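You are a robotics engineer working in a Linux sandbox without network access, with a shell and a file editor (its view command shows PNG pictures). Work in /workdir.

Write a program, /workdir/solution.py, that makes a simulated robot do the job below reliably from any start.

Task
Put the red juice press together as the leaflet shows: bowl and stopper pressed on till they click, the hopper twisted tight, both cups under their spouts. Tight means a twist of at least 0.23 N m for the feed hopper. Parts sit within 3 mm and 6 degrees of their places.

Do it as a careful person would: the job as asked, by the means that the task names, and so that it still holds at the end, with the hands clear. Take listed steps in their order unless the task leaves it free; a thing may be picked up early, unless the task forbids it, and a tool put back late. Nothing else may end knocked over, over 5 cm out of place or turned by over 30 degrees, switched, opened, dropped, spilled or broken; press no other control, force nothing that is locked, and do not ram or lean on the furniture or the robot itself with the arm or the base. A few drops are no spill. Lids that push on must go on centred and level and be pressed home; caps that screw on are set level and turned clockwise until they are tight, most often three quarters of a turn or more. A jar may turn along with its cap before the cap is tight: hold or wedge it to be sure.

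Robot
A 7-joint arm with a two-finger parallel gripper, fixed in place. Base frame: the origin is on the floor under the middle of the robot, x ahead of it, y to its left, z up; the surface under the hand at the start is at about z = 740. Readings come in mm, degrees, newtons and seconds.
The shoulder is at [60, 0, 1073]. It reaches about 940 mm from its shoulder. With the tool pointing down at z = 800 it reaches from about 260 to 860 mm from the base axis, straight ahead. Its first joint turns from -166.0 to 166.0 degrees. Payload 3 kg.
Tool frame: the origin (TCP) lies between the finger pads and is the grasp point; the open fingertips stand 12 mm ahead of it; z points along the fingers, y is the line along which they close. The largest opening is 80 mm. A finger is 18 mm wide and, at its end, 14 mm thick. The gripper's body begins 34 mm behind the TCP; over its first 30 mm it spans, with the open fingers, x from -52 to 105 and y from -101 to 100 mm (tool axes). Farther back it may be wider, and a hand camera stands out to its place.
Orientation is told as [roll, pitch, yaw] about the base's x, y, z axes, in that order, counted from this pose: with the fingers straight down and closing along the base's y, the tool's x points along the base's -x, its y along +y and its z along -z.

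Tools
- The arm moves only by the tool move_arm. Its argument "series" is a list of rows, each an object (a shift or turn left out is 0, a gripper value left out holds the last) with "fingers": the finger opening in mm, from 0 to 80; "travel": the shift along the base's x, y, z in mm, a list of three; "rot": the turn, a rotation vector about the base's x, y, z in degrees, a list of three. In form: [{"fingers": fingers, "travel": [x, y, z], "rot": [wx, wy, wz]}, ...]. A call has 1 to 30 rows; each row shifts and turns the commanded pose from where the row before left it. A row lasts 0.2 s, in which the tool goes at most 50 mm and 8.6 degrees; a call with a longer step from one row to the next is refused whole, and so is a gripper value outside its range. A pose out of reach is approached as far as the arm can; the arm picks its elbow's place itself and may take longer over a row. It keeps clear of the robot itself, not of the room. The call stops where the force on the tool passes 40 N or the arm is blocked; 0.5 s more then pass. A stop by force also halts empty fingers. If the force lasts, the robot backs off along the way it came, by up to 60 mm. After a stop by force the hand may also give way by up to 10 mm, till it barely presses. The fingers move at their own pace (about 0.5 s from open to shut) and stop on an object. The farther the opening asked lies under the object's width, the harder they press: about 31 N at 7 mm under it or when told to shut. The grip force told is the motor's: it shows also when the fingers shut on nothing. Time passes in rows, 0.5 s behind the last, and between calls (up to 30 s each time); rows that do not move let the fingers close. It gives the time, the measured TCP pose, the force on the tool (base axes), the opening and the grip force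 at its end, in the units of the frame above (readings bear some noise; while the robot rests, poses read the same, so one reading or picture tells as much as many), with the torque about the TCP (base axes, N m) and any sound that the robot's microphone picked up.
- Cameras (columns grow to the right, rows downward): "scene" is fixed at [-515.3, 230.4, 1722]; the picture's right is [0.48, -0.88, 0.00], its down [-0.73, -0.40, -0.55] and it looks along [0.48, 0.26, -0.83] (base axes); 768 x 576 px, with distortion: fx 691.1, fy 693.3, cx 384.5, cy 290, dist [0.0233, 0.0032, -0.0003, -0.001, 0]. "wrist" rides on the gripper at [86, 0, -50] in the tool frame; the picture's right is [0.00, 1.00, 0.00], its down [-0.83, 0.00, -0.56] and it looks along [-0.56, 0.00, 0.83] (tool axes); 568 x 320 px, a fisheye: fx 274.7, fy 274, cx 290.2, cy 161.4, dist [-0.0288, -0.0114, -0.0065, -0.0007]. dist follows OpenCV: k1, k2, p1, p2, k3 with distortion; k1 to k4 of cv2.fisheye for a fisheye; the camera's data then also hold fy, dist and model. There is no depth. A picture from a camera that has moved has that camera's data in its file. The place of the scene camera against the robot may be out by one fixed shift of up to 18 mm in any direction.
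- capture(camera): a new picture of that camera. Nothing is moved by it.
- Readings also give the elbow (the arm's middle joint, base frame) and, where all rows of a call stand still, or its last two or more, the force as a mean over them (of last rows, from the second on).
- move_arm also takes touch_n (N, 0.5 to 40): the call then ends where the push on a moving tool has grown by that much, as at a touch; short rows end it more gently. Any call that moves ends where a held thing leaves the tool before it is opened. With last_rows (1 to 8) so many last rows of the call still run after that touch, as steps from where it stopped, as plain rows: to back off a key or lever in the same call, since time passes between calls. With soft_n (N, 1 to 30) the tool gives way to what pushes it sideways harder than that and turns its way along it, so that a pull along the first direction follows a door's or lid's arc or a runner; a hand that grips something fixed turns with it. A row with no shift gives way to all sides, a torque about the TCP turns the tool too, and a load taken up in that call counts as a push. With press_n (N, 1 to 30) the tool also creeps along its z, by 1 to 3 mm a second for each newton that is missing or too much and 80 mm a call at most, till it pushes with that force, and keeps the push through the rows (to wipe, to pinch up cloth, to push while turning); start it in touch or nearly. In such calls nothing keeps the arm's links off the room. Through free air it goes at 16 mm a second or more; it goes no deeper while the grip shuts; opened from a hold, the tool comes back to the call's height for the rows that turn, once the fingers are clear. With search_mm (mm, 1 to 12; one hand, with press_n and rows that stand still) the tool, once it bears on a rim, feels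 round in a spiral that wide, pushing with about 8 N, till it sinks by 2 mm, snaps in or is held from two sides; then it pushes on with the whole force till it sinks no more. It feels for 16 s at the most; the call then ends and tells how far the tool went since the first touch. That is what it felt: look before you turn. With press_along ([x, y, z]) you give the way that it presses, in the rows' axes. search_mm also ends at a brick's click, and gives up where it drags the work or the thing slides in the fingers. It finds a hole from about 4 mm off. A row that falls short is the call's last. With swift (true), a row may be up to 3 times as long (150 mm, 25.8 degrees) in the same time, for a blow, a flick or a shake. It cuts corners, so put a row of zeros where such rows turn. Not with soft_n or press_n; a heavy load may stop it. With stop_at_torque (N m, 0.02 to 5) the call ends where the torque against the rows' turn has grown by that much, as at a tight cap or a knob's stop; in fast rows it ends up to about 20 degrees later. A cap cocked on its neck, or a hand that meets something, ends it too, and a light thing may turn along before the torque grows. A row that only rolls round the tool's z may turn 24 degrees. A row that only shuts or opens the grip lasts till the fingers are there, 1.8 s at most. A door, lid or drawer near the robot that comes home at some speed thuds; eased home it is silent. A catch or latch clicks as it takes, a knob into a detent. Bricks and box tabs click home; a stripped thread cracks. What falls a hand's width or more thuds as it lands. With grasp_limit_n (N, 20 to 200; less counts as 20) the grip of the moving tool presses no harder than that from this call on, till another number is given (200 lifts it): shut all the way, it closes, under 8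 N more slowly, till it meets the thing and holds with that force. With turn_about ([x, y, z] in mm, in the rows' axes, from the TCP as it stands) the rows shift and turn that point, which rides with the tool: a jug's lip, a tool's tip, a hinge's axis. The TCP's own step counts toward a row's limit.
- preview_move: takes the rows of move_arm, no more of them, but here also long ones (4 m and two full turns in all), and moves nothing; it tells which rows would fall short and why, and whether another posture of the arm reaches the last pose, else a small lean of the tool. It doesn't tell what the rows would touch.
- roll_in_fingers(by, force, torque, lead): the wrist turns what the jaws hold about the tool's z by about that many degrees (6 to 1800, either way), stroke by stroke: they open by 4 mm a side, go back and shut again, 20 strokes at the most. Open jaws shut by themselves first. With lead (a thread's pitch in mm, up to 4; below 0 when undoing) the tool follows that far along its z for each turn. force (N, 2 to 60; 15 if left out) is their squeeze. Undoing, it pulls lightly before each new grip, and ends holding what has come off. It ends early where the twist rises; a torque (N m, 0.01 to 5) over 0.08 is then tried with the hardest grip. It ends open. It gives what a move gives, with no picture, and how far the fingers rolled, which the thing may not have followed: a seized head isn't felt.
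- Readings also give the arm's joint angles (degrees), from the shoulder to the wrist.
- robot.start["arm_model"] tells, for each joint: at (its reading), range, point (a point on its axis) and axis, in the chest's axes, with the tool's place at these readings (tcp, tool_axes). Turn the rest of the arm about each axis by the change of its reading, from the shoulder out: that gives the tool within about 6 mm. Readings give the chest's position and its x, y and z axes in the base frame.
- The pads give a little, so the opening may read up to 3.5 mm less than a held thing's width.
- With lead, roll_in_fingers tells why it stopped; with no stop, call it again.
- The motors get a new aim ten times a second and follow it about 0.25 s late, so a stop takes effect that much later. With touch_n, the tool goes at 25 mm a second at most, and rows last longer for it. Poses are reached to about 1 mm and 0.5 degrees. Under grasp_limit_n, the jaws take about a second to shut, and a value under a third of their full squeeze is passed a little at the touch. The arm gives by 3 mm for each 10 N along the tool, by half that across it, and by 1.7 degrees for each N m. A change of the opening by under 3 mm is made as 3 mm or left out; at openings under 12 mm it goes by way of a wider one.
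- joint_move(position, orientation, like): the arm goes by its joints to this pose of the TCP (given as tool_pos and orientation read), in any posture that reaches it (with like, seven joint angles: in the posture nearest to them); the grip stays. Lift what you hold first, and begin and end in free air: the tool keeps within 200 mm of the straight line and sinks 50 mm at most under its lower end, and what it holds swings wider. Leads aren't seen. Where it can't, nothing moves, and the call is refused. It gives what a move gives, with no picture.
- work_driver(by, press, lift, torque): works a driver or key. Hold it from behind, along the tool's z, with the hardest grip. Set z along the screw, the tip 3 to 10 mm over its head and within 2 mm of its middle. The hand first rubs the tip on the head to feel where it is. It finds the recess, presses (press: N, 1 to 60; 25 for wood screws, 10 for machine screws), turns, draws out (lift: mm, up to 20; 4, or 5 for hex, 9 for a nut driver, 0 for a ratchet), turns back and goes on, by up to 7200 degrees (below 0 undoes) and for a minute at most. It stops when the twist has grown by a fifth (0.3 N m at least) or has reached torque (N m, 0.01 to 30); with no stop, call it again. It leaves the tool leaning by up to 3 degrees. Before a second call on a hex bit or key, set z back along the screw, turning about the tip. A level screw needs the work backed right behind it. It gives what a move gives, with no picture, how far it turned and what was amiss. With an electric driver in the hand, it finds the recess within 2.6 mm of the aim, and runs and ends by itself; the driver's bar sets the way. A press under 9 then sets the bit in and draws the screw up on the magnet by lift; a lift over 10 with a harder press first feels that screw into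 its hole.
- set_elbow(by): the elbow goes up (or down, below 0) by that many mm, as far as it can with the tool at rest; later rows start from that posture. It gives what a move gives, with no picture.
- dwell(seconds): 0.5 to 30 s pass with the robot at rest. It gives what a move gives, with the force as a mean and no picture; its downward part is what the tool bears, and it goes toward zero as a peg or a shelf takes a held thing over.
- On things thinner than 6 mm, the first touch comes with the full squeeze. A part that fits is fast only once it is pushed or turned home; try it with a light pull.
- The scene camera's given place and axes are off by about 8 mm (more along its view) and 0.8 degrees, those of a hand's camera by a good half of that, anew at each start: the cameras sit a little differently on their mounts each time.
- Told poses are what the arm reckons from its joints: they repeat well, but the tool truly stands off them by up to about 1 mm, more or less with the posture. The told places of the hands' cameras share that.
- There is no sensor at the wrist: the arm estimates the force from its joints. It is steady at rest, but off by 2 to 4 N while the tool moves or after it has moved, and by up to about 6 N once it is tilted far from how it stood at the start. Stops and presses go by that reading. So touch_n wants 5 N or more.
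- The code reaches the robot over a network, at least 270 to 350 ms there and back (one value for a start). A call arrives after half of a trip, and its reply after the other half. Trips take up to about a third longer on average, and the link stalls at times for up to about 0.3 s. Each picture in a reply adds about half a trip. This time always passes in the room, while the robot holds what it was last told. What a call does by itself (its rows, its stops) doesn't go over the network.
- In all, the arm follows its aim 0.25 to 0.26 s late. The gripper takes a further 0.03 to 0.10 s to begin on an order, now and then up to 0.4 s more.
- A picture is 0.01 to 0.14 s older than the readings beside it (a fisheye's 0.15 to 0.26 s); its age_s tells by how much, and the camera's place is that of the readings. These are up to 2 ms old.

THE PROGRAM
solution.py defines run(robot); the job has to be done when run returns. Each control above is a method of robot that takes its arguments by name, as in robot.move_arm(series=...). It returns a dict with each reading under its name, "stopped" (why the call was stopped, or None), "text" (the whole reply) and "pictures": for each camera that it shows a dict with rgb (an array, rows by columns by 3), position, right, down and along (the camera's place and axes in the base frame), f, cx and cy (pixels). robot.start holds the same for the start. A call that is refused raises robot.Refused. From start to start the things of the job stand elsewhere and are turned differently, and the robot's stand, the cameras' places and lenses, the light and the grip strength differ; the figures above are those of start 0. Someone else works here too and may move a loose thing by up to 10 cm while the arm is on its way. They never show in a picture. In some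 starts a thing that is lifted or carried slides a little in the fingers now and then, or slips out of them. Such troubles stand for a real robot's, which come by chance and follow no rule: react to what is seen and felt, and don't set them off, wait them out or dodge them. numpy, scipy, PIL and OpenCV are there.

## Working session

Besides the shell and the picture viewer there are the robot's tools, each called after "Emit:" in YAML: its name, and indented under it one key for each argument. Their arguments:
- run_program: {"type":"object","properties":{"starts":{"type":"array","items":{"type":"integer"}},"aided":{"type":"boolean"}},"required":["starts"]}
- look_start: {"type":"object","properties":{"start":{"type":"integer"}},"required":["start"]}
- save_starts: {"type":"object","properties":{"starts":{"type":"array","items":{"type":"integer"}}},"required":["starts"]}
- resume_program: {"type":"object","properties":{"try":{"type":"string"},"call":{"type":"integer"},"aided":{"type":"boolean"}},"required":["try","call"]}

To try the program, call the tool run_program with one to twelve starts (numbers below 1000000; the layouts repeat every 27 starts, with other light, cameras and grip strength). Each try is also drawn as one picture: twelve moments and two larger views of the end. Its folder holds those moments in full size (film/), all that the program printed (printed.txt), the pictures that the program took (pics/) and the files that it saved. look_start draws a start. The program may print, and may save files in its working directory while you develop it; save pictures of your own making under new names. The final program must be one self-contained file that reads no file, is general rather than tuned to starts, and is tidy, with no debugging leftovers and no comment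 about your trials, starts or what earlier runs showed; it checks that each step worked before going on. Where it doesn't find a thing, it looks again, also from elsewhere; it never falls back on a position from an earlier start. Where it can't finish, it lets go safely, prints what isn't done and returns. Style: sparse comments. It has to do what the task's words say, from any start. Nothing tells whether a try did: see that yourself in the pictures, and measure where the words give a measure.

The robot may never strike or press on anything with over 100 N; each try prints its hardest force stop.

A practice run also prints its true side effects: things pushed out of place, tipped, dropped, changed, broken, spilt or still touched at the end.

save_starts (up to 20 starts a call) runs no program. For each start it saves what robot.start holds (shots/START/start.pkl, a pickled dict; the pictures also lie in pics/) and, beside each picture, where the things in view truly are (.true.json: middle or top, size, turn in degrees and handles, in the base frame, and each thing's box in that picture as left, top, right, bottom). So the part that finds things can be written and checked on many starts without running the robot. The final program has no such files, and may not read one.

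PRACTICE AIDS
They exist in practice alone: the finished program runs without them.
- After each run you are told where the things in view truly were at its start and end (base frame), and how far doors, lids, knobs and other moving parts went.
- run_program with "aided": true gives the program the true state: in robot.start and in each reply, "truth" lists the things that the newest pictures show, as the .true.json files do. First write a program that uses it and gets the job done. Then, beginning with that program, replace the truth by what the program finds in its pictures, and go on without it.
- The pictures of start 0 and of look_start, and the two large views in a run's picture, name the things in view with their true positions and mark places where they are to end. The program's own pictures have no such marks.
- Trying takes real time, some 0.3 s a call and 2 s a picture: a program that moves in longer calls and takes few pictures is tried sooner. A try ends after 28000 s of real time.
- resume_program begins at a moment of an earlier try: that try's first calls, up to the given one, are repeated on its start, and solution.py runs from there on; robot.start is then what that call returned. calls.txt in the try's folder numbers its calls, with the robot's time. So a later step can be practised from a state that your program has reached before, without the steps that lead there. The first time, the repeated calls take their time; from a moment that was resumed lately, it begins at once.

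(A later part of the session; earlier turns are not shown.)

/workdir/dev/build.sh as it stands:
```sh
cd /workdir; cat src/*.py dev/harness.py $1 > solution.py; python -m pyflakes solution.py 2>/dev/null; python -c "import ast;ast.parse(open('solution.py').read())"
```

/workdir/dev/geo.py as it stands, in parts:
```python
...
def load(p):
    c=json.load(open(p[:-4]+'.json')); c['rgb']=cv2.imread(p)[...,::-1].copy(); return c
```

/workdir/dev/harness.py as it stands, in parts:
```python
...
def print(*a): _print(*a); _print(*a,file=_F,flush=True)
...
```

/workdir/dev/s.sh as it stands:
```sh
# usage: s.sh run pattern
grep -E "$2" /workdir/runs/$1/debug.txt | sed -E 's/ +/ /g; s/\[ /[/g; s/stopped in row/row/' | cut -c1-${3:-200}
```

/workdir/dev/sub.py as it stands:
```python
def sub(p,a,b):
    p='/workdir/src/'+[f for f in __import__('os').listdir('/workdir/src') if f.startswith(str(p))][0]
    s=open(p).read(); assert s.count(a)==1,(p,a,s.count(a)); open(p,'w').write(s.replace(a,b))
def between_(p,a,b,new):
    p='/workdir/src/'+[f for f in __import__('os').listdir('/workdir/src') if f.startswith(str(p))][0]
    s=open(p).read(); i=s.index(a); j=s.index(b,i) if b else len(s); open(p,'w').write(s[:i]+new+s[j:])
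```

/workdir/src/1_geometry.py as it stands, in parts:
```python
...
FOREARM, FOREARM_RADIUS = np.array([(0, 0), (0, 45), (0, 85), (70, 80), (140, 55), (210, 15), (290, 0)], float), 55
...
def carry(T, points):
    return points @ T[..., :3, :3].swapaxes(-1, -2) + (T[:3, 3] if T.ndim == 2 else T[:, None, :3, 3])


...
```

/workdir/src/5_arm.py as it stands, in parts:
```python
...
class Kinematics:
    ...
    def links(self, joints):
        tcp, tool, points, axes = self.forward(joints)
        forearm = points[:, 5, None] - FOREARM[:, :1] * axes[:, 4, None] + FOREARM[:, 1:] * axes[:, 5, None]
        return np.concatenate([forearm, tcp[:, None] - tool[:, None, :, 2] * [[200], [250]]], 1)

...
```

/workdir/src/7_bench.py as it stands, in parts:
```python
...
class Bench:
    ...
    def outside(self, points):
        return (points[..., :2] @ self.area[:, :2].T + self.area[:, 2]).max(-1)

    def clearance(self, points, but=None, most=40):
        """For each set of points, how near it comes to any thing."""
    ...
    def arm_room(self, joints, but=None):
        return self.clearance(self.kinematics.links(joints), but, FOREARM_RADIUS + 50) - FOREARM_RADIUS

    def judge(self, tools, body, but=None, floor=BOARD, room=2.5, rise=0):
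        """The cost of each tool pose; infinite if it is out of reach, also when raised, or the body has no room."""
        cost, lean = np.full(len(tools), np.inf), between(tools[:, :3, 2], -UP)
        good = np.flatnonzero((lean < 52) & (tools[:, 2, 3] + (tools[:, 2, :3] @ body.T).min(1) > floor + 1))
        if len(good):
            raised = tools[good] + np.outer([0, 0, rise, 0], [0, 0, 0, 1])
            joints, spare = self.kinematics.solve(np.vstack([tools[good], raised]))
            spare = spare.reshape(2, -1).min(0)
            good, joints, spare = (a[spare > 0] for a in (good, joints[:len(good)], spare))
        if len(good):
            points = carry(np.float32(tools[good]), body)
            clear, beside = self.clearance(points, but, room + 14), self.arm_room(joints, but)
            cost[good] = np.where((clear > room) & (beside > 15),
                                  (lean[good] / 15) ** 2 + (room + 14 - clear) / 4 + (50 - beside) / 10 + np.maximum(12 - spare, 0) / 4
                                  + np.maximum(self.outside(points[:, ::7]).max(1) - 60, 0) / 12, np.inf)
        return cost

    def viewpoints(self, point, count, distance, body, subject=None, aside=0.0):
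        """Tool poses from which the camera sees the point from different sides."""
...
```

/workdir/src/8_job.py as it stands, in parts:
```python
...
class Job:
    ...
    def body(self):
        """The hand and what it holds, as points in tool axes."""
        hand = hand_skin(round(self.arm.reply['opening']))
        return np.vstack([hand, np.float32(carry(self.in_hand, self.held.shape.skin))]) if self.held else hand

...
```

```bash
cd /workdir && cat > /tmp/e1.py <<'EOF'
exec(open('/workdir/dev/sub.py').read())
between_(7, '''            points = carry(np.float32(tools[good]), body)
            clear, beside''', '''        return cost

    def viewpoints''', '''            points = carry(np.float32(tools[good]), body)
            clear, beside = self.clearance(points, but, room + 14), self.arm_room(joints, but)
            out = np.maximum(self.outside(points[:, ::7]).max(1), self.outside(self.kinematics.links(joints)).max(1) + FOREARM_RADIUS)
            allowed = (clear > room) & (beside > 15) & (out < 165 + np.maximum(self.outside(tools[good, :3, 3]), 0))
            costs = ((lean[good] / 15) ** 2 + (room + 14 - clear) / 4 + (50 - beside) / 10 + np.maximum(12 - spare, 0) / 4
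                     + np.maximum(out - 60, 0) / 12 + 3 * np.maximum(floor + 3.5 - lowest[good], 0))
            cost[good] = np.where(allowed, costs, np.inf)
''')
sub(7, '''        good = np.flatnonzero((lean < 52) & (tools[:, 2, 3] + (tools[:, 2, :3] @ body.T).min(1) > floor + 1))
''', '''        lowest = tools[:, 2, 3] + (tools[:, 2, :3] @ body.T).min(1)
        good = np.flatnonzero((lean < 52) & (lowest > floor + 1))
''')
EOF
python /tmp/e1.py && sed -n '/def judge(/,/def viewpoints/p' src/7_bench.py && python dev/t24.py 2 "stopper" 035_start71 035_start54 026_start1 026_start3; cat dev/t23.py
```

```text
    def judge(self, tools, body, but=None, floor=BOARD, room=2.5, rise=0):
        """The cost of each tool pose; infinite if it is out of reach, also when raised, or the body has no room."""
        cost, lean = np.full(len(tools), np.inf), between(tools[:, :3, 2], -UP)
        lowest = tools[:, 2, 3] + (tools[:, 2, :3] @ body.T).min(1)
        good = np.flatnonzero((lean < 52) & (lowest > floor + 1))
        if len(good):
            raised = tools[good] + np.outer([0, 0, rise, 0], [0, 0, 0, 1])
            joints, spare = self.kinematics.solve(np.vstack([tools[good], raised]))
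            spare = spare.reshape(2, -1).min(0)
            good, joints, spare = (a[spare > 0] for a in (good, joints[:len(good)], spare))
        if len(good):
            points = carry(np.float32(tools[good]), body)
            clear, beside = self.clearance(points, but, room + 14), self.arm_room(joints, but)
            out = np.maximum(self.outside(points[:, ::7]).max(1), self.outside(self.kinematics.links(joints)).max(1) + FOREARM_RADIUS)
            allowed = (clear > room) & (beside > 15) & (out < 165 + np.maximum(self.outside(tools[good, :3, 3]), 0))
            costs = ((lean[good] / 15) ** 2 + (room + 14 - clear) / 4 + (50 - beside) / 10 + np.maximum(12 - spare, 0) / 4
                     + np.maximum(out - 60, 0) / 12 + 3 * np.maximum(floor + 3.5 - lowest[good], 0))
            cost[good] = np.where(allowed, costs, np.inf)
        return cost

    def viewpoints(self, point, count, distance, body, subject=None, aside=0.0):
035_start71 stopper 90 r 715 h 124 STUCK 2s
035_start71 stopper 180 r 715 h 137 102(g12,50>28) 6(g12,50>34) DIRECT 6s
035_start54 stopper 90 r 560 h -169 90(g19,0>0) 6(g12,50>34) DIRECT 3s
035_start54 stopper 180 r 560 h -69 102(g12,30>48) 6(g12,50>34) DIRECT 5s
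026_start1 stopper 90 r 665 h 158 STUCK 1s
026_start1 stopper 180 r 665 h -156 102(g12,50>28) 6(g12,50>34) DIRECT 5s
026_start3 stopper 90 r 746 h -14 90(g19,0>0) 6(g12,50>34) DIRECT 2s
026_start3 stopper 180 r 746 h -62 102(g12,30>48) 90(g19,0>0) 6(g12,50>34) DIRECT 4s
exec(open('/workdir/dev/lib.py').read())
import json
b=None
for n in range(27):
    st=pickle.load(open(f'/workdir/shots/{n}/start.pkl','rb'))
    tr={t['name']:t for t in (lambda j: j if isinstance(j,list) else j['things'])(json.load(open(glob.glob(f'/workdir/shots/{n}/pics/*scene*.true.json')[0])))}
    if b is None: b=Bench(Kinematics(st))
    b.kinematics=Kinematics(st)
    if 'juicer motor' not in tr: print(n,'no motor'); continue
    M=tpose(tr['juicer motor']); M[2,3]=740; b.motor.pose=M; p=M[:3,3]; be=heading(p-b.kinematics.shoulder)
    b.fence([p+polar(400,a) for a in range(0,360,45)])
    t=time.time(); out=[d for d in (0,10,20,40) if b.seats_in_reach(shifted(M,polar(d,be)))]
    print(n,round(np.linalg.norm((p-b.kinematics.shoulder)[:2])),round(be),'rel yaw',round(wrap(heading(M[:3,0])-be+90)),out,round(time.time()-t,1))
    if 0 not in out or 10 not in out:
        for d in (0,15,30,45): print('   ',d,[a for a in range(-25,26,5) if b.seats_in_reach(turned(shifted(M,polar(-d,be)),a,p+polar(-d,be)))])
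```

```bash
cd /workdir && sh dev/s.sh 035_start71 "stopper|SLIDE|STOP|HEARD" 200 | head -40
```

```text
 [43 p15 55s c20] survey stopper <[666.6 -377.4 732.5] [0. -0. 0.1] err[-1.4 -0.4 -7.5] tilt 0/180> 0.42
 HEARD snap 150
 STOP row 4: the torque grew by the amount asked; the commanded pose is now the measu 335
 STOP row 3: the torque grew by the amount asked; the commanded pose is now the measu 336
 [389 p91 686s c76] locate stopper <[667.3 -377.9 732.8] [0. 0. -0.1] err[-0.7 -0.9 -7.2] tilt 0/180> 0.57
 [394 p92 700s c79] before grasp stopper <[667.8 -377.6 732.5] [0. 0. -0.1] err[-0.2 -0.6 -7.5] tilt 0/180> 0.59 0.28 [0.45 0.29 -0.36]
 [394 p92 700s c79] grasp stopper <[667.6 -377.6 732.4] [-0. 0. -0.1] err[-0.4 -0.6 -7.6] tilt 0/180>
stopper: the grasp did not take
 [408 p95 722s c81] locate stopper <[667.3 -377.6 731.9] [0. 0. 0.] err[-0.7 -0.6 -8.1] tilt 0/180> 0.57
 [413 p96 739s c84] before grasp stopper <[667. -376.9 731.7] [0. 0. 0.] err[-1. 0.1 -8.3] tilt 0/180> 0.57 0.26 [-0.35 0.63 -0.23]
 [413 p96 739s c84] grasp stopper <[667.3 -377.4 732.1] [0. 0. 0.] err[-0.7 -0.4 -7.9] tilt 0/180>
 [418 p97 746s c84] as seen stopper <[667.6 -378.2 734.1] [0.2 0.1 0.2] err[0.6 -1.3 -6.9] tilt 0/179> 0.27 [0.52 0.05 0.53]
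 [425 p98 757s c84] inspect stopper <[536.1 -382.5 888.1] [0.2 0.1 31.4] err[0.1 -0.6 -5.9] tilt 0/179> 0.21 0.23 [-0.04 -0.08 -0.32]
 [458 p99 811s c85] inspect stopper <[535.2 -382.4 888.2] [0.1 0.1 30.9] err[0.2 -0.4 -5.8] tilt 0/179> 0.19 0.21 [-0.01 -0.01 -0.3 ]
 [477 p99 840s c85] inserted stopper <[535.1 -383.1 857.8] [-0.3 -0.1 31.3] err[1.1 -1. -7.2] tilt 0/178> 2.58
 [491 p102 862s c86] on press stopper <[533.6 -382.9 855.7] [-0.6 -0.7 136.3] err[-0.6 -1. -8.3] tilt 1/180> 0.50 0.38
 [491 p102 862s c86] on press stopper <[533.9 -382.9 855.7] [-2.6 -1.8 136.2] err[-0.6 -1. -8.3] tilt 2/180> 0.52 0.28
 [491 p102 862s c86] verify stopper <[533.6 -382.9 855.7] [-0.6 -0.7 136.3] err[-0.6 -1. -8.3] tilt 1/180> 0.38 False
 [502 p105 882s c88] on press stopper <[533.5 -383. 855.5] [-0.5 -0.6 136.3] err[-0.6 -1. -8.5] tilt 1/180> 0.52 0.38
 [502 p105 882s c88] on press stopper <[533.7 -383. 855.5] [-1.8 -1.2 136.3] err[-0.6 -1.1 -8.5] tilt 2/180> 0.53 0.27
 [502 p105 882s c88] verify stopper <[533.5 -383. 855.5] [-0.5 -0.6 136.3] err[-0.6 -1. -8.5] tilt 1/180> 0.38 False
 [507 p106 891s c90] before grasp stopper <[532.5 -382.5 855.6] [-0.5 -0.6 136.3] err[-1.6 -0.5 -8.4] tilt 1/180> 0.54 0.28 [-1.04 0.49 0.13]
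 [507 p106 891s c90] grasp stopper <[533.2 -382.8 855.9] [-0. -0. 136.3] err[-0.8 -0.8 -8.1] tilt 0/180>
 [512 p107 898s c90] as seen stopper <[534.4 -381.4 854.8] [-0.5 0.3 136.1] err[-0.7 -0.3 -12.2] tilt 0/171> 0.30 [0.43 -0.28 0.18]
 HEARD pop 513
 [518 p108 906s c90] inspect stopper <[533.4 -382.2 886. ] [0.5 0. 135.9] err[-0.5 -0.2 -11. ] tilt 0/170> 0.18 0.30 [0. -0.03 0.97]
 [520 p108 911s c91] inserted stopper <[540.1 -382. 853.9] [-0.9 -0. 136.6] err[-1. 0. -11.1] tilt 1/171> -1.15
 [534 p111 934s c92] on press stopper <[535.9 -381.9 853.2] [0. 0. 136.2] err[-6.1 -1.9 -9.8] tilt 0/162> 0.12 0.02
 [534 p111 934s c92] on press stopper <[534.9 -379.1 855.7] [29.3 7.1 134.5] err[-2.8 0.3 -8.2] tilt 24/162> 0.42 0.21
 [534 p111 934s c92] verify stopper <[534.9 -379.1 855.7] [29.3 7.1 134.5] err[-2.8 0.3 -8.2] tilt 24/162> 0.21 False
 [665 p142 1162s c109] on press stopper <[535.6 -384.7 856.7] [-0.3 -0.2 136.1] err[13.5 1.3 -7.3] tilt 0/148> 0.20 0.02
 [665 p142 1162s c109] on press stopper <[528.3 -385.3 856.8] [-22.2 -14. 133.7] err[2.4 0. -7.9] tilt 21/148> 0.43 0.14
 [665 p142 1162s c109] verify stopper <[528.3 -385.3 856.8] [-22.2 -14. 133.7] err[2.4 0. -7.9] tilt 21/148> 0.14 False
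stopper: the hand cannot take it where it is
 [676 p145 1184s c112] on press stopper <[534. -384.2 856.2] [0.1 0. 136.2] err[12. 1.8 -7.8] tilt 0/148> 0.19 0.02
 [676 p145 1184s c112] on press stopper <[529.2 -385.9 857. ] [-28.1 -12. 133.8] err[2.7 0. -7.9] tilt 24/148> 0.50 0.19
 [676 p145 1184s c112] verify stopper <[529.2 -385.9 857. ] [-28.1 -12. 133.8] err[2.7 0. -7.9] tilt 24/148> 0.19 False
stopper: the hand cannot take it where it is
 [687 p148 1204s c115] on press stopper <[534.5 -384.4 856.2] [-0.1 -0.2 136.2] err[12.5 1.6 -7.8] tilt 0/148> 0.20 0.02
 [687 p148 1204s c115] on press stopper <[529.2 -386.2 857.2] [-30.7 -11.8 133.6] err[2.4 -0.1 -7.9] tilt 26/148> 0.46 0.15
```

```bash
cd /workdir && cat > dev/t27.py <<'EOF'
import json,glob
for n in range(40):
    tr={}
    for f in glob.glob(f'/workdir/shots/{n}/pics/*.true.json'):
        j=json.load(open(f)); j=j if isinstance(j,list) else j['things']
        tr.update({t['name']:t for t in j})
    names=['juice cup','pulp cup','juicing bowl','wiper cage','strainer basket','auger','feed hopper','pusher','spout stopper']
    print(n,{k:tr[k].get('tilt') for k in names if k in tr and tr[k].get('tilt',0)>2},'missing',[k for k in names if k not in tr])
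EOF
python dev/t27.py
```

```text
0 {'feed hopper': 8} missing []
1 {'feed hopper': 7} missing []
2 {'wiper cage': 8, 'strainer basket': 9} missing []
3 {'pulp cup': 20} missing []
4 {'feed hopper': 7} missing []
5 {'pulp cup': 16} missing []
6 {'feed hopper': 5} missing []
7 {'strainer basket': 9} missing []
8 {'juice cup': 16, 'pulp cup': 11} missing []
9 {'feed hopper': 6} missing []
10 {'pulp cup': 16, 'feed hopper': 5} missing []
11 {'pulp cup': 20} missing []
12 {} missing []
13 {'feed hopper': 6} missing []
14 {} missing []
15 {'strainer basket': 9} missing []
16 {'juice cup': 14, 'pulp cup': 14, 'feed hopper': 6} missing []
17 {'pulp cup': 14, 'wiper cage': 8, 'spout stopper': 180} missing []
18 {'pulp cup': 18} missing []
19 {'pulp cup': 19, 'wiper cage': 8} missing []
20 {'wiper cage': 8} missing []
21 {'juice cup': 14} missing []
22 {'feed hopper': 6} missing []
23 {'juice cup': 17, 'feed hopper': 6} missing []
24 {} missing []
25 {'pulp cup': 17, 'auger': 10, 'feed hopper': 6} missing []
26 {} missing []
27 {'feed hopper': 8} missing []
28 {'feed hopper': 7} missing []
29 {'wiper cage': 8, 'strainer basket': 9} missing []
30 {'pulp cup': 20} missing []
31 {'feed hopper': 7} missing []
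32 {'pulp cup': 16} missing []
33 {'feed hopper': 5} missing []
34 {'strainer basket': 9} missing []
35 {'juice cup': 16, 'pulp cup': 11} missing []
36 {'feed hopper': 6} missing []
37 {'pulp cup': 16, 'feed hopper': 5} missing []
38 {'pulp cup': 20} missing []
39 {} missing []
```

```bash
cd /workdir && sh dev/build.sh
```

```text
(no output)
```

Emit:
run_program:
  starts: [83,98,61,62,64,65]
  aided: true

```text
start 83: the program ran to its end; ended at 895 s after 485 calls; force stops 0; side effects: none; picture: runs/042_start83/film.png
truly, at the start (base frame, mm): juicer motor middle [493.0, 636.0, 804.0], turned -139.0 degrees; juice cup middle [164.0, 614.0, 784.0], turned 137.0 degrees; pulp cup middle [499.0, 315.0, 784.0], turned -92.0 degrees; wiper cage middle [89.0, 819.0, 781.0], turned -61.0 degrees; auger middle [602.0, 514.0, 776.0], turned 128.0 degrees; pusher middle [698.0, 460.0, 788.0], turned -52.0 degrees; juicing bowl middle [324.0, 808.0, 789.0], turned -44.0 degrees; feed hopper middle [791.0, 321.0, 785.0], turned -119.0 degrees; spout stopper middle [240.0, 735.0, 759.0], turned 73.0 degrees; white draining board middle [676.0, 341.0, 744.0], turned -52.0 degrees
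truly, at the end (base frame, mm): juicer motor middle [422.0, 590.0, 804.0], turned -159.0 degrees; juice cup middle [465.0, 667.0, 788.0], turned -78.0 degrees; pulp cup middle [338.0, 618.0, 788.0], turned -60.0 degrees; pusher middle [431.0, 566.0, 968.0], turned 124.0 degrees; juicing bowl middle [427.0, 576.0, 879.0], turned -159.0 degrees; feed hopper middle [431.0, 565.0, 949.0], turned 2.0 degrees; spout stopper middle [457.0, 641.0, 868.0], turned -37.0 degrees; teal draining board middle [218.0, 775.0, 744.0], turned -49.0 degrees; juicer leaflet middle [559.0, 921.0, 873.0], turned -43.0 degrees
The juice press is assembled.

start 98: the program ran to its end; ended at 1697 s after 983 calls; force stops 0; side effects: none; picture: runs/042_start98/film.png
truly, at the start (base frame, mm): juicer motor middle [476.0, -371.0, 804.0], turned 136.0 degrees; juice cup middle [514.0, -168.0, 784.0], turned -49.0 degrees; pulp cup middle [222.0, -373.0, 781.0], turned -57.0 degrees; wiper cage middle [727.0, -10.0, 781.0], turned 174.0 degrees; strainer basket middle [151.0, -651.0, 785.0], turned -157.0 degrees; auger middle [264.0, -476.0, 784.0], turned -3.0 degrees; pusher middle [400.0, -587.0, 788.0], turned -71.0 degrees; juicing bowl middle [816.0, -209.0, 789.0], turned -122.0 degrees; feed hopper middle [330.0, -757.0, 785.0], turned 27.0 degrees; spout stopper middle [668.0, -377.0, 751.0], turned -163.0 degrees; white draining board middle [251.0, -605.0, 744.0], turned -136.0 degrees
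truly, at the end (base frame, mm): juicer motor middle [476.0, -371.0, 804.0], turned 136.0 degrees; juice cup middle [563.0, -379.0, 788.0], turned 18.0 degrees; pulp cup middle [465.0, -285.0, 788.0], turned 67.0 degrees; pusher middle [457.0, -391.0, 968.0], turned 51.0 degrees; juicing bowl middle [465.0, -382.0, 879.0], turned 136.0 degrees; feed hopper middle [457.0, -391.0, 949.0], turned 162.0 degrees; spout stopper middle [393.0, -447.0, 751.0], turned 157.0 degrees; juicer leaflet middle [868.0, -505.0, 873.0], turned -127.0 degrees; white draining board middle [251.0, -605.0, 744.0], turned -136.0 degrees
stopper: the grasp did not take
stopper: the grasp did not take
stopper: it slipped out of the fingers
stopper: it slipped out of the fingers
stopper: it was not found
stopper: it was not found
stopper: it was not found
stopper: it was not found
stopper: it was not found
stopper: it was not found
stopper: it was not found
stopper: it was not found
Not done: stopper

start 61: the program ran to its end; ended at 1699 s after 1015 calls; force stops 2, the hardest at 40 N; side effects: none; picture: runs/042_start61/film.png
truly, at the start (base frame, mm): juicer motor middle [35.0, 555.0, 804.0], turned -7.0 degrees; juice cup middle [-264.0, 353.0, 784.0], turned -86.0 degrees; pulp cup middle [371.0, 363.0, 784.0], turned -33.0 degrees; wiper cage middle [-380.0, 421.0, 782.0], turned 57.0 degrees; strainer basket middle [506.0, 457.0, 782.0], turned -2.0 degrees; auger middle [380.0, 446.0, 784.0], turned -94.0 degrees; pusher middle [253.0, 572.0, 788.0], turned -80.0 degrees; juicing bowl middle [-344.0, 628.0, 789.0], turned 19.0 degrees; feed hopper middle [473.0, 630.0, 785.0], turned 119.0 degrees; spout stopper middle [-178.0, 457.0, 759.0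], turned -66.0 degrees; white draining board middle [345.0, 527.0, 744.0], turned -1.0 degrees; teal draining board middle [-275.0, 515.0, 744.0], turned 1.0 degrees
truly, at the end (base frame, mm): juicer motor middle [35.0, 555.0, 804.0], turned -7.0 degrees; juice cup middle [-39.0, 508.0, 788.0], turned 81.0 degrees; pulp cup middle [96.0, 493.0, 788.0], turned 98.0 degrees; strainer basket middle [38.0, 582.0, 880.0], turned 155.0 degrees; pusher middle [253.0, 572.0, 788.0], turned -80.0 degrees; juicing bowl middle [36.0, 571.0, 879.0], turned -7.0 degrees; feed hopper middle [38.0, 582.0, 949.0], turned 135.0 degrees; spout stopper middle [-178.0, 457.0, 759.0], turned -66.0 degrees; juicer leaflet middle [-219.0, 836.0, 873.0], turned 0.0 degrees; white draining board middle [345.0, 527.0, 744.0], turned -1.0 degrees; teal draining board middle [-275.0, 515.0, 744.0], turned 1.0 degrees
Not done: bowl, hopper, pusher, stopper

start 62: the program ran to its end; ended at 2178 s after 1285 calls; force stops 4, the hardest at 40 N; side effects: none; picture: runs/042_start62/film.png
truly, at the start (base frame, mm): juicer motor middle [465.0, 550.0, 804.0], turned 50.0 degrees; juice cup middle [81.0, 583.0, 781.0], turned -29.0 degrees; pulp cup middle [384.0, 284.0, 780.0], turned 52.0 degrees; wiper cage middle [48.0, 764.0, 782.0], turned 159.0 degrees; strainer basket middle [672.0, 217.0, 785.0], turned -135.0 degrees; auger middle [555.0, 361.0, 784.0], turned 172.0 degrees; pusher middle [638.0, 414.0, 788.0], turned -46.0 degrees; juicing bowl middle [303.0, 779.0, 789.0], turned -156.0 degrees; feed hopper middle [763.0, 356.0, 785.0], turned 91.0 degrees; spout stopper middle [214.0, 609.0, 759.0], turned 55.0 degrees; teal draining board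 middle [199.0, 725.0, 744.0], turned -42.0 degrees
truly, at the end (base frame, mm): juicer motor middle [465.0, 550.0, 804.0], turned 50.0 degrees; juice cup middle [464.0, 463.0, 788.0], turned -132.0 degrees; strainer basket middle [445.0, 567.0, 880.0], turned 149.0 degrees; pusher middle [214.0, 610.0, 788.0], turned 19.0 degrees; juicing bowl middle [454.0, 560.0, 879.0], turned 50.0 degrees; feed hopper middle [445.0, 567.0, 948.0], turned -118.0 degrees; spout stopper middle [459.0, 489.0, 867.0], turned -118.0 degrees; juicer leaflet middle [498.0, 920.0, 873.0], turned -37.0 degrees; teal draining board middle [199.0, 725.0, 744.0], turned -42.0 degrees; white draining board middle [628.0, 294.0, 744.0], turned -46.0 degrees
stopper: it slipped out of the fingers
Not done: bowl, pusher

start 64: the program ran to its end; ended at 801 s after 470 calls; force stops 0; side effects: none; picture: runs/042_start64/film.png
truly, at the start (base frame, mm): juicer motor middle [386.0, 537.0, 804.0], turned -42.0 degrees; juice cup middle [62.0, 579.0, 784.0], turned 179.0 degrees; pulp cup middle [344.0, 265.0, 781.0], turned 34.0 degrees; wiper cage middle [69.0, 839.0, 782.0], turned -13.0 degrees; strainer basket middle [583.0, 149.0, 785.0], turned 13.0 degrees; auger middle [497.0, 337.0, 784.0], turned -50.0 degrees; pusher middle [584.0, 440.0, 788.0], turned -130.0 degrees; juicing bowl middle [254.0, 766.0, 789.0], turned 72.0 degrees; feed hopper middle [763.0, 303.0, 782.0], turned 157.0 degrees; spout stopper middle [215.0, 572.0, 751.0], turned -156.0 degrees; white draining board middle [560.0, 292.0, 744.0], turned -50.0 degrees
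truly, at the end (base frame, mm): juicer motor middle [386.0, 537.0, 804.0], turned -42.0 degrees; juice cup middle [299.0, 542.0, 788.0], turned -15.0 degrees; pulp cup middle [400.0, 451.0, 788.0], turned -78.0 degrees; pusher middle [405.0, 557.0, 968.0], turned 31.0 degrees; juicing bowl middle [397.0, 548.0, 879.0], turned -43.0 degrees; feed hopper middle [404.0, 557.0, 949.0], turned -126.0 degrees; spout stopper middle [325.0, 546.0, 868.0], turned -129.0 degrees; white draining board middle [560.0, 292.0, 744.0], turned -50.0 degrees
auger: it slipped out of the fingers
The juice press is assembled.

start 65: the program ran to its end; ended at 815 s after 449 calls; force stops 0; side effects: none; picture: runs/042_start65/film.png
truly, at the start (base frame, mm): juicer motor middle [248.0, 583.0, 804.0], turned 40.0 degrees; juice cup middle [-74.0, 665.0, 784.0], turned -1.0 degrees; pulp cup middle [286.0, 262.0, 782.0], turned -101.0 degrees; wiper cage middle [-75.0, 824.0, 782.0], turned -55.0 degrees; strainer basket middle [523.0, 216.0, 785.0], turned -49.0 degrees; auger middle [359.0, 350.0, 784.0], turned 98.0 degrees; pusher middle [451.0, 500.0, 788.0], turned -101.0 degrees; juicing bowl middle [69.0, 850.0, 789.0], turned -55.0 degrees; feed hopper middle [595.0, 353.0, 785.0], turned 162.0 degrees; spout stopper middle [-16.0, 731.0, 759.0], turned 94.0 degrees; white draining board middle [460.0, 344.0, 744.0], turned -46.0 degrees
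truly, at the end (base frame, mm): juicer motor middle [248.0, 583.0, 804.0], turned 40.0 degrees; juice cup middle [232.0, 497.0, 788.0], turned -142.0 degrees; pulp cup middle [335.0, 586.0, 788.0], turned 148.0 degrees; pusher middle [231.0, 603.0, 968.0], turned -107.0 degrees; juicing bowl middle [238.0, 595.0, 879.0], turned 40.0 degrees; feed hopper middle [231.0, 603.0, 949.0], turned -173.0 degrees; spout stopper middle [231.0, 523.0, 868.0], turned -42.0 degrees; white draining board middle [460.0, 344.0, 744.0], turned -46.0 degrees; juicer leaflet middle [333.0, 942.0, 873.0], turned -39.0 degrees
auger: it has moved
The juice press is assembled.
```

```bash
cd /workdir; sh dev/s.sh 042_start61 "HEARD|STOP|SLIDE|POSTURE|inserted|verify|twisted|pressed|^[a-z]|\] bowl|\] hopper|gripped" 190 | head -90
```

```text
 [64 p19 114s c27] gripped 54.90 [-0.7 1.1 -1.9]
 [73 p21 134s c27] inserted juice cup <[-39.8 507.5 751.6] [0.2 -0.1 166.4] err[-0.8 -0.6 -0.4] tilt 0/0> 0.35
 [86 p24 155s c29] verify juice cup <[-39.8 507.5 751.3] [-0.3 0.1 -6.4] err[-0.8 -0.3 -0.7] tilt 0/0> 0.22 True
 [105 p28 195s c32] gripped 56.40 [-0.4 0.3 0.5]
 [115 p30 214s c32] inserted pulp cup <[95.1 493. 750.5] [0.2 -0.3 131.6] err[-0.9 -0.2 -1.5] tilt 0/0> -0.80
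 [127 p33 234s c34] verify pulp cup <[94.7 493. 750.7] [-0.2 0.2 -6.5] err[-1.2 0.1 -1.3] tilt 0/0> 0.18 True
 [144 p37 266s c42] gripped 76.00 [-1. 0.5 -0.8]
 HEARD snap 157
 [157 p39 287s c43] pressed -1.90 [-0.7 -3.2 24.8] True
 [158 p39 288s c43] inserted bowl <[37.1 582. 836.5] [0.1 -0.2 -6.5] err[-0.3 0.9 -1.5] tilt 0/0 yaw 0.5> -0.92
 [169 p42 305s c45] verify bowl <[36.7 581.4 837.4] [-0.2 0. -6.5] err[-0.5 0.6 -0.6] tilt 0/0 yaw 0.5> 0.20 True
 [187 p46 342s c50] gripped 66.00 [0.2 2.5 0. ]
 [197 p48 367s c51] inserted wiper cage <[36.8 581.4 845.1] [-0.3 0.1 -137.3] err[-1. 0.4 -0.9] tilt 0/1> 2.73
 [208 p51 382s c53] verify wiper cage <[36.4 581. 842.3] [-0.1 0. -6.4] err[-0.6 0. -0.7] tilt 0/0> 0.21 True
 [227 p55 424s c57] gripped 51.10 [-0.6 1. -0.6]
 [241 p57 453s c57] inserted strainer <[35.9 581.7 843.4] [0.2 -0. 158. ] err[-2. 0.7 -0.6] tilt 0/0> 1.18
 [252 p60 470s c59] verify strainer <[36.8 581.1 842. ] [-0.2 -0.2 -6.4] err[-1.3 0.3 -1. ] tilt 0/0> 0.19 True
 [269 p64 505s c64] gripped 13.60 [-1. 0. 0.3]
 SLIDE auger 275 [-2.7 0.6 0.5] tilt 0 z 982.0
 [279 p66 526s c65] inserted auger <[37. 581.1 850.1] [0. 0.2 119.7] err[-0.9 0.1 -1.9] tilt 0/0> -0.05
 [290 p69 540s c67] verify auger <[36.7 579.8 850.2] [-0.2 1.7 154.2] err[-1.2 -1.4 -0.8] tilt 1/0> 0.07 True
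 [309 p73 573s c70] gripped 48.40 [-1.4 -0.4 1.3]
 [318 p75 588s c71] inserted hopper <[36.8 581.1 917. ] [0.2 0.1 93.5] err[-0.1 -0.9 -1. ] tilt 0/0> 5.93
 [330 p78 606s c72] verify hopper <[37. 581.6 913.7] [-0.1 -0.1 -6.4] err[-1. -0.3 -1.3] tilt 0/0> 0.44 True
 [334 p79 611s c72] hopper hopper <[37.5 582. 914.1] [-0. -0. -6.4] err[-0.5 -0. -0.9] tilt 0/0> 0.69
 HEARD pop 339
 [341 p79 622s c72] gripped 48.70 [-0.7 0.1 0.2] [0.05, -0.13, 0.13]
 [342 p79 628s c72] twisted <[37.4 581.1 963.7] [134.3 -0.1 -0.2]> [-0.9 -1. 6.4] [-0.1, -0.13, 0.16] None
 [358 p83 652s c74] bowl bowl <[37.1 581.6 836.6] [-0. -0. -6.9] err[-1.3 0.7 -1.4] tilt 0/0 yaw 0.1>
 [363 p84 662s c75] hopper hopper <[37.3 581.2 911.2] [-0. -0. -6.4] err[-0.7 0.2 -0.8] tilt 0/0> 0.69
 [370 p84 673s c75] gripped 48.70 [-0.5 0.9 -0.9] [-0.07, 0.05, -0.05]
 STOP row 2: the force on the tool passed its limit at 40 N (the readings are from af 384
 [384 p84 697s c75] pressed -1.21 [-0.8 1.9 0.9] False
 [398 p88 715s c77] bowl bowl <[37.1 582.2 836.7] [-0. -0. -6.9] err[-0.3 0.3 -1.3] tilt 0/0 yaw 0.1>
 [403 p89 725s c77] hopper hopper <[37.2 581.8 911.4] [-0. -0. -6.4] err[-0.8 -0.2 -0.6] tilt 0/0> 0.68
 [410 p89 737s c77] gripped 48.70 [-1. 0.9 0.7] [-0.1, -0.01, -0.03]
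 [426 p89 763s c77] pressed -1.51 [-0.4 -2.9 33.2] False
 [440 p93 782s c80] bowl bowl <[37.1 582.2 837. ] [-0. -0. -7.] err[-0.2 0.2 -1. ] tilt 0/0 yaw 0.0>
 [445 p94 792s c80] hopper hopper <[37.1 581.7 911.4] [-0. -0. -6.4] err[-0.9 -0.3 -0.6] tilt 0/0> 0.67
 [452 p94 804s c80] gripped 48.70 [-1.2 1.7 0.8] [-0.09, -0.05, -0.02]
 [470 p94 833s c80] pressed -1.20 [-0.2 -5.9 34.3] False
 [485 p98 853s c82] bowl bowl <[37.1 582.2 836.4] [-0. -0. -7.] err[-1.3 0.3 -1.6] tilt 0/0 yaw 0.0>
 [490 p99 864s c82] hopper hopper <[37.1 581.8 911.4] [-0. -0. -6.4] err[-0.9 -0.2 -0.6] tilt 0/0> 0.68
 [497 p99 876s c82] gripped 48.70 [-0.6 1.5 0. ] [-0.14, -0.12, -0.06]
 STOP row 2: the force on the tool passed its limit at 40 N (the readings are from af 511
 [511 p99 899s c83] pressed -1.50 [-2.5 2.7 -0.4] False
 [525 p103 917s c85] bowl bowl <[37. 582.3 836.9] [-0. -0. -6.9] err[-0.4 0.4 -1.1] tilt 0/0 yaw 0.1>
 [530 p104 928s c85] hopper hopper <[36.8 581.8 911.4] [-0. -0. -6.4] err[-1.2 -0.2 -0.6] tilt 0/0> 0.69
 [537 p104 939s c85] gripped 48.70 [-0.3 1.6 -0.9] [-0.16, -0.06, 0.1]
 [553 p104 965s c86] pressed -1.65 [0.4 -5.9 34.3] False
 [567 p108 984s c87] bowl bowl <[37.1 582. 836.7] [-0. -0. -6.8] err[-0.2 1.1 -1.3] tilt 0/0 yaw 0.2>
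 [572 p109 994s c88] hopper hopper <[37.2 581.7 911.2] [-0. -0. -6.5] err[-0.8 -0.3 -0.8] tilt 0/0> 0.68
 [579 p109 1006s c88] gripped 48.70 [-0.6 2.2 -0.2] [-0.17, 0.02, 0.02]
 [594 p109 1031s c88] pressed -1.50 [-2.1 -3.4 33.5] False
 [608 p113 1050s c90] bowl bowl <[37. 581.9 836.8] [-0. -0. -7.] err[-0.3 1. -1.2] tilt 0/0 yaw 0.0>
 [613 p114 1060s c90] hopper hopper <[36.8 581.6 911.4] [-0. -0. -6.5] err[-1.2 -0.4 -0.6] tilt 0/0> 0.71
 [620 p114 1071s c90] gripped 48.70 [-1.1 1.1 -0.7] [-0.11, -0.03, -0.02]
 [636 p114 1097s c91] pressed -1.51 [-1.7 -3. 33. ] False
 [650 p118 1116s c93] bowl bowl <[37.2 581.9 836.8] [-0. -0. -6.8] err[-0.1 0. -1.2] tilt 0/0 yaw 0.2>
 [655 p119 1126s c93] hopper hopper <[37.2 581.9 911.2] [-0. -0. -6.4] err[-0.8 -0.1 -0.8] tilt 0/0> 0.68
 [662 p119 1137s c93] gripped 48.70 [-0.4 1.6 -0.8] [-0.09, -0.01, 0.05]
 [678 p119 1164s c93] pressed -1.50 [-0.7 -4.8 32.8] False
 [692 p123 1182s c95] bowl bowl <[36.9 582.3 836.6] [-0. -0. -7.] err[-0.4 0.4 -1.4] tilt 0/0 yaw 0.0>
 [697 p124 1193s c96] hopper hopper <[37. 581.7 911.3] [-0. -0. -6.4] err[-1. -0.3 -0.7] tilt 0/0> 0.67
 [704 p124 1204s c96] gripped 48.70 [0.1 2. -0.1] [-0.18, 0.0, 0.08]
 [720 p124 1230s c96] pressed -1.61 [-2.2 -2.4 33.1] False
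 [734 p128 1249s c98] bowl bowl <[37.1 582. 836.7] [-0. -0. -6.9] err[-0.2 0.1 -1.3] tilt 0/0 yaw 0.1>
 [739 p129 1260s c98] hopper hopper <[37. 581.9 911.3] [-0. -0. -6.4] err[-1. -0.1 -0.7] tilt 0/0> 0.67
 [746 p129 1271s c98] gripped 48.70 [-1.6 1.1 0.4] [-0.03, -0.06, 0.17]
 [762 p129 1297s c99] pressed -0.99 [-1.5 -2.4 32.6] False
 [776 p133 1315s c101] bowl bowl <[37.1 582.2 836.8] [-0. -0. -6.7] err[-0.1 0.3 -1.2] tilt 0/0 yaw 0.3>
 [781 p134 1326s c101] hopper hopper <[36.9 581.9 911.3] [-0. 0. -6.4] err[-1.1 -0.1 -0.7] tilt 0/0> 0.69
 [788 p134 1338s c101] gripped 48.70 [-1.1 0.4 0.2] [0.07, -0.01, 0.02]
 [804 p134 1364s c101] pressed -1.40 [-1.6 -4.2 33.1] False
 [818 p138 1382s c103] bowl bowl <[37. 582. 836.8] [-0. 0. -6.6] err[-0.3 1. -1.2] tilt 0/0 yaw 0.4>
 [823 p139 1392s c104] hopper hopper <[37.2 581.5 911.3] [-0. 0. -6.4] err[-0.8 -0.5 -0.7] tilt 0/0> 0.68
 [830 p139 1404s c104] gripped 48.70 [-0.7 0. 0.3] [0.05, 0.02, -0.02]
 [845 p139 1429s c104] pressed -1.50 [0.2 -2.2 33.4] False
 [859 p143 1448s c106] bowl bowl <[36.9 581.9 836.7] [-0. 0. -6.8] err[-0.4 1. -1.3] tilt 0/0 yaw 0.2>
 [864 p144 1458s c106] hopper hopper <[36.8 581.4 911.3] [-0. 0. -6.4] err[-1.2 -0.6 -0.7] tilt 0/0> 0.68
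 [871 p144 1470s c106] gripped 48.70 [-1.9 1.6 1.2] [-0.18, -0.23, -0.12]
 [888 p144 1498s c106] pressed -1.40 [-2.9 -3.1 33.1] False
 [902 p148 1516s c108] bowl bowl <[37.3 582.1 836.7] [-0. 0. -6.7] err[-1. 0.2 -1.3] tilt 0/0 yaw 0.3>
 [907 p149 1527s c109] hopper hopper <[37.5 581.8 911.4] [-0. 0. -6.4] err[-0.5 -0.2 -0.6] tilt 0/0> 0.68
 [914 p149 1538s c109] gripped 48.70 [-1.1 1.2 0.3] [-0.12, -0.08, 0.0]
 [929 p149 1563s c109] pressed -1.31 [-0.7 -4. 33.4] False
 [943 p153 1582s c111] bowl bowl <[37.2 582.1 836.6] [-0. 0. -6.9] err[-0.1 0.2 -1.4] tilt 0/0 yaw 0.1>
 [948 p154 1591s c111] hopper hopper <[37.1 581.8 911.3] [-0. 0. -6.4] err[-0.9 -0.2 -0.7] tilt 0/0> 0.68
 [955 p154 1603s c111] gripped 48.70 [-0.6 1.2 -0.1] [-0.01, 0.05, -0.07]
 [970 p154 1628s c112] pressed -1.40 [-2.8 -5.3 32.3] False
```

```bash
cd /workdir && sh dev/s.sh 042_start62 "HEARD|STOP|SLIDE|POSTURE|inserted|verify|twisted|pressed|^[a-z]|\] bowl|\] hopper" 170 | sed -n '7,75p'
```

```text
 [155 p39 280s c45] inserted bowl <[445.1 567.2 836.5] [0.2 -0.4 50.2] err[-0.7 -0. -1.5] tilt 0/0 yaw 0.2> -1.10
 [166 p42 296s c47] verify bowl <[445.1 567.3 837.7] [0. 0.1 50.3] err[-0.4 0.3 -0.3] tilt 0/0 yaw 0.3> 0.27 True
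 [194 p48 356s c52] inserted wiper cage <[444.7 567.3 845.2] [-0. 0.1 58.6] err[0.7 0.4 -0.8] tilt 0/0> 2.64
 [205 p51 373s c53] verify wiper cage <[443.8 567.2 842.7] [0.2 0. 50. ] err[0.9 0.2 -0.3] tilt 0/0> 0.27 True
 [234 p57 433s c58] inserted strainer <[445.3 567.1 842.8] [0.1 -0.1 -75.7] err[0.2 1.1 -1.2] tilt 0/0> 0.28
 [245 p60 449s c59] verify strainer <[444.2 568. 842.3] [0. -0. 50.] err[0.2 0. -0.7] tilt 0/0> 0.25 True
 [273 p66 507s c66] twisted <[444.7 567.2 930.3] [73.6 -0.6 0.3]> [0.4 0.8 -2. ] [-0.09, 0.1, -0.01] None
 [274 p66 510s c66] twisted <[444.8 567.2 926.3] [64.4 -0.3 0.3]> [0.9 1.9 5.8] [-0.09, 0.13, 0.2] None
 [275 p66 511s c66] twisted <[444.7 566.9 926. ] [54.8 -0.1 0.3]> [0.7 0.9 4.4] [-0.14, 0.15, 0.12] None
 [276 p66 512s c66] twisted <[444.7 566.9 920.9] [59.1 -0.3 0.4]> [1. 2.2 -0.9] [-0.1, 0.1, 0.12] None
 [277 p66 514s c66] inserted auger <[444.5 566.8 850.9] [-0.1 -0.2 160. ] err[0.4 -0.3 -1.1] tilt 0/0> 0.33
 [288 p69 529s c67] verify auger <[444.7 567.8 850.5] [0.5 -0.5 129.9] err[0.9 0.5 -0.5] tilt 1/0> 0.10 True
 [323 p75 589s c71] inserted hopper <[444.7 566.6 917.3] [-0. 0. -117.9] err[-0.3 0.6 0.3] tilt 0/0> 5.77
 [335 p78 606s c73] verify hopper <[445.1 567.4 913.7] [0. -0.1 50. ] err[0. 0.4 -1.3] tilt 0/0> 0.58 True
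 [339 p79 616s c73] hopper hopper <[445.5 567.2 914.6] [0. -0. 50.] err[0.5 0.2 -0.4] tilt 0/0> 0.71
 [347 p79 633s c73] twisted <[444.8 566.4 963.5] [98. 0.1 0. ]> [-0.9 -2.6 6.2] [-0.17, 0.32, 0.23] None
 [348 p79 640s c73] twisted <[444.7 566.4 963.1] [86.3 0.2 -0. ]> [-3.9 -5.6 6.9] [-0.02, 0.25, 0.27] None
 STOP row 5: the torque grew by the amount asked; the commanded pose is now the measu 349
 [349 p79 642s c73] twisted <[444.7 566.5 963.1] [85.5 0.2 -0. ]> [0.2 0.7 0.8] [-0.02, 0.25, 0.03] row 5: the torque g
 STOP row 4: the torque grew by the amount asked; the commanded pose is now the measu 350
 [350 p79 643s c73] twisted <[444.7 566.5 963.1] [85.4 0.2 -0. ]> [0.2 0.7 1.3] [-0.03, 0.28, 0.1] row 4: the torque g
 [381 p85 704s c78] inserted pusher <[444.7 568.3 927.3] [-0. -0.1 105. ] err[0.7 0.3 -0.7] tilt 0/0> -0.10
 [392 p88 720s c79] verify pusher <[445. 568. 927.2] [-0.4 0.1 50. ] err[0.9 0.2 -0.8] tilt 0/0> 0.18 True
 SLIDE stopper 418 [32.3 32. 132.3] tilt 180 z 759.0
 STOP row 6: the held thing left the tool; the commanded pose is now the measured one 418
stopper: it slipped out of the fingers
 SLIDE stopper 490 [0.4 -0.3 3.8] tilt 4 z 786.0
 HEARD snap, pop 523
 [524 p115 976s c101] inserted stopper <[459.4 488.5 857. ] [0.3 0.6 -95.9] err[0.4 -0.6 -1. ] tilt 1/0> 0.52
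 [536 p118 994s c103] verify stopper <[458.7 488.9 856.7] [-0. 0.1 50. ] err[-0.3 -0. -1.3] tilt 0/0> 0.49 True
 [546 p121 1008s c104] verify pusher <[444.5 567.9 928.4] [-0.2 0. 50.1] err[0.5 -0. -0.6] tilt 0/0> 0.18 True
 [577 p128 1060s c108] bowl bowl <[444.9 567.9 838.1] [0. -0. 49.7] err[0.3 0.8 -1.9] tilt 0/0 yaw -0.3>
 [582 p129 1071s c109] hopper hopper <[444.6 567. 912.6] [0. -0. 50.] err[0.6 -0. -0.4] tilt 0/0> 0.70
 [608 p129 1112s c109] pressed -1.40 [-3.4 -1.9 33.2] False
 [622 p133 1132s c111] bowl bowl <[445.3 568.1 837.1] [0. -0. 49.6] err[-0.3 1. -0.9] tilt 0/0 yaw -0.4>
 [627 p134 1142s c111] hopper hopper <[445. 567.2 911.6] [0. -0. 50.] err[0. -0.8 0.6] tilt 0/0> 0.70
 [655 p134 1186s c112] pressed -1.40 [-3.4 -1.3 31.1] False
 [671 p138 1209s c114] bowl bowl <[445. 568.2 836.8] [0. -0. 49.9] err[0.4 1.1 -1.2] tilt 0/0 yaw -0.1>
 [676 p139 1219s c114] hopper hopper <[444.9 567.3 911.4] [0. -0. 50.1] err[-0.1 -0.7 0.4] tilt 0/0> 0.73
 [701 p139 1259s c114] pressed -1.40 [-2.5 -0.9 30.9] False
 [716 p143 1280s c116] bowl bowl <[445.2 568.1 836.8] [-0. -0. 49.6] err[-0.4 1. -1.2] tilt 0/0 yaw -0.4>
 [721 p144 1290s c117] hopper hopper <[445.1 567.3 911.4] [0. -0. 50.] err[0.1 -0.7 0.4] tilt 0/0> 0.69
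 STOP row 2: the force on the tool passed its limit at 40 N (the readings are from af 743
 [743 p144 1325s c117] pressed -1.20 [-0.7 1.2 0.5] False
 [758 p148 1345s c119] bowl bowl <[445.6 568. 837.2] [-0. -0. 49.6] err[-0.1 0.8 -0.8] tilt 0/0 yaw -0.4>
 [763 p149 1356s c119] hopper hopper <[445.4 567.2 911.5] [0. -0. 50.1] err[0.4 -0.8 0.5] tilt 0/0> 0.71
 [788 p149 1396s c120] pressed -1.40 [-1. 0.7 32.3] False
 [803 p153 1417s c122] bowl bowl <[445.7 567.9 836.8] [-0. -0. 49.8] err[0.1 0.8 -1.2] tilt 0/0 yaw -0.2>
 [808 p154 1427s c122] hopper hopper <[445.4 567.2 911.4] [0. -0. 50.] err[0.4 -0.8 0.4] tilt 0/0> 0.71
 [833 p154 1466s c122] pressed -1.40 [-1.6 0.5 32.1] False
 [848 p158 1487s c124] bowl bowl <[445.4 568.1 837. ] [-0. -0. 49.7] err[-0.2 1. -1. ] tilt 0/0 yaw -0.3>
 [853 p159 1497s c125] hopper hopper <[445.2 567.3 911.6] [-0. -0. 50.1] err[0.2 -0.7 0.6] tilt 0/0> 0.69
 [879 p159 1538s c125] pressed -1.70 [-4.4 -1.6 33. ] False
 [894 p163 1559s c127] bowl bowl <[445.4 568. 837. ] [-0. -0. 49.7] err[-0.2 0.9 -1. ] tilt 0/0 yaw -0.3>
 [899 p164 1570s c127] hopper hopper <[445. 567.2 911.4] [-0. -0. 50.] err[-0. -0.8 0.4] tilt 0/0> 0.71
 STOP row 2: the force on the tool passed its limit at 40 N (the readings are from af 921
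 [921 p164 1605s c127] pressed -1.40 [0.9 2.1 -0.7] False
 [936 p168 1626s c129] bowl bowl <[445.3 568.1 837.1] [-0. -0. 49.6] err[0.7 1. -0.9] tilt 0/0 yaw -0.4>
 [941 p169 1636s c130] hopper hopper <[445. 567.2 911.3] [-0. -0. 50.] err[0. -0.8 0.3] tilt 0/0> 0.70
 [967 p169 1677s c130] pressed -1.71 [-2.2 -2.6 33.3] False
 [981 p173 1697s c132] bowl bowl <[445.7 567.7 837.1] [-0. -0. 49.6] err[0.1 0.6 -0.9] tilt 0/0 yaw -0.4>
 [986 p174 1707s c132] hopper hopper <[445.4 567. 911.3] [-0. -0. 50.] err[0.4 -0. 0.3] tilt 0/0> 0.70
 [1014 p174 1751s c133] pressed -1.70 [-1.3 -2.3 30.7] False
 [1030 p178 1774s c134] bowl bowl <[445.5 567.8 836.8] [-0. -0. 49.6] err[-0.1 0.7 -1.2] tilt 0/0 yaw -0.4>
 [1035 p179 1784s c135] hopper hopper <[445.2 567.1 911.4] [-0. -0. 50.] err[0.2 -0.9 0.4] tilt 0/0> 0.71
 STOP row 2: the force on the tool passed its limit at 40 N (the readings are from af 1057
 [1057 p179 1821s c135] pressed -1.50 [-1.3 1.8 0.5] False
 [1071 p183 1840s c137] bowl bowl <[445.5 568.1 836.9] [-0. -0. 49.5] err[-0.1 0.9 -1.1] tilt 0/0 yaw -0.5>
 [1076 p184 1849s c137] hopper hopper <[445.6 567.1 911.6] [-0. -0. 50.1] err[0.6 -0.9 0.6] tilt 0/0> 0.69
```

```bash
cd /workdir && cat dev/mkresume.py; cat dev/resume.py | cut -c1-200 | head -30
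```

```text
exec(open('/workdir/dev/lib.py').read())
import base64,re
L=Log(sys.argv[1]); k=[i for i,e in enumerate(L.events) if ' '.join(str(x) for x in e[1][:2]).startswith(sys.argv[2])][int(sys.argv[3]) if len(sys.argv)>3 else 0]; e=L.events[k]
line=[l for l in open(f'/workdir/runs/{sys.argv[1]}/debug.txt') if l.startswith('  [') and ' p' in l[:12]][k]; print(line[:100])
state=[(T,h,sd) for T,h,sd in e[3]]
blob=base64.b64encode(pickle.dumps((L.start,L.mount,state,e[4]))).decode()
name=str(e[1][1]) if isinstance(e[1][1],str) else ''
open('/workdir/dev/resume.py','w').write(f'''
import base64
_st,_mount,_state,_area=_pk.loads(base64.b64decode("{blob}"))
_K=Kinematics
def Kinematics(start): return _K(_st)
def _survey(self):
    b=self.bench; self.mount[:]=_mount; b.area=_area
    for t,(T,h,sd) in zip((b.motor,b.leaflet,*b.parts),_state): t.pose,t.home,t.seated=T,h,sd
    for p in b.parts: p.is_fast=p.is_fast or (p.seated and not (p.name=='hopper' and p.name=='{name}'))
    self.twists=int(b.hopper.is_fast)
    if {e[1][0]=='survey'}: b.fence([p.home for p in b.parts if p.home is not None] + [b.motor.pose[:3,3] + polar(110, angle) for angle in range(0, 360, 45)])
    self.arm.note(self.robot.move_arm(series=[{{}}])); self.arm.aim=self.arm.tool
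Job.survey=_survey
''')

import base64
_st,_mount,_state,_area=_pk.loads(base64.b64decode("gASVrBYAAAAAAAAofZQojAdzdG9wcGVklE6MBHRleHSUWFgBAAB0aW1lOiAwLjAKdG9vbF9wb3M6IFsyMzIuMiwgLTQyMC40LCAxMDk5LjJdCm9yaWVudGF0aW9uOiBbMC4wLCAwLjAsIC0wLjFd
_K=Kinematics
def Kinematics(start): return _K(_st)
def _survey(self):
    b=self.bench; self.mount[:]=_mount; b.area=_area
    for t,(T,h,sd) in zip((b.motor,b.leaflet,*b.parts),_state): t.pose,t.home,t.seated=T,h,sd
    for p in b.parts: p.is_fast=p.is_fast or (p.seated and not (p.name=='hopper' and p.name=='pusher'))
    self.twists=int(b.hopper.is_fast)
    if False: b.fence([p.home for p in b.parts if p.home is not None] + [b.motor.pose[:3,3] + polar(110, angle) for angle in range(0, 360, 45)])
    self.arm.note(self.robot.move_arm(series=[{}])); self.arm.aim=self.arm.tool
Job.survey=_survey
```

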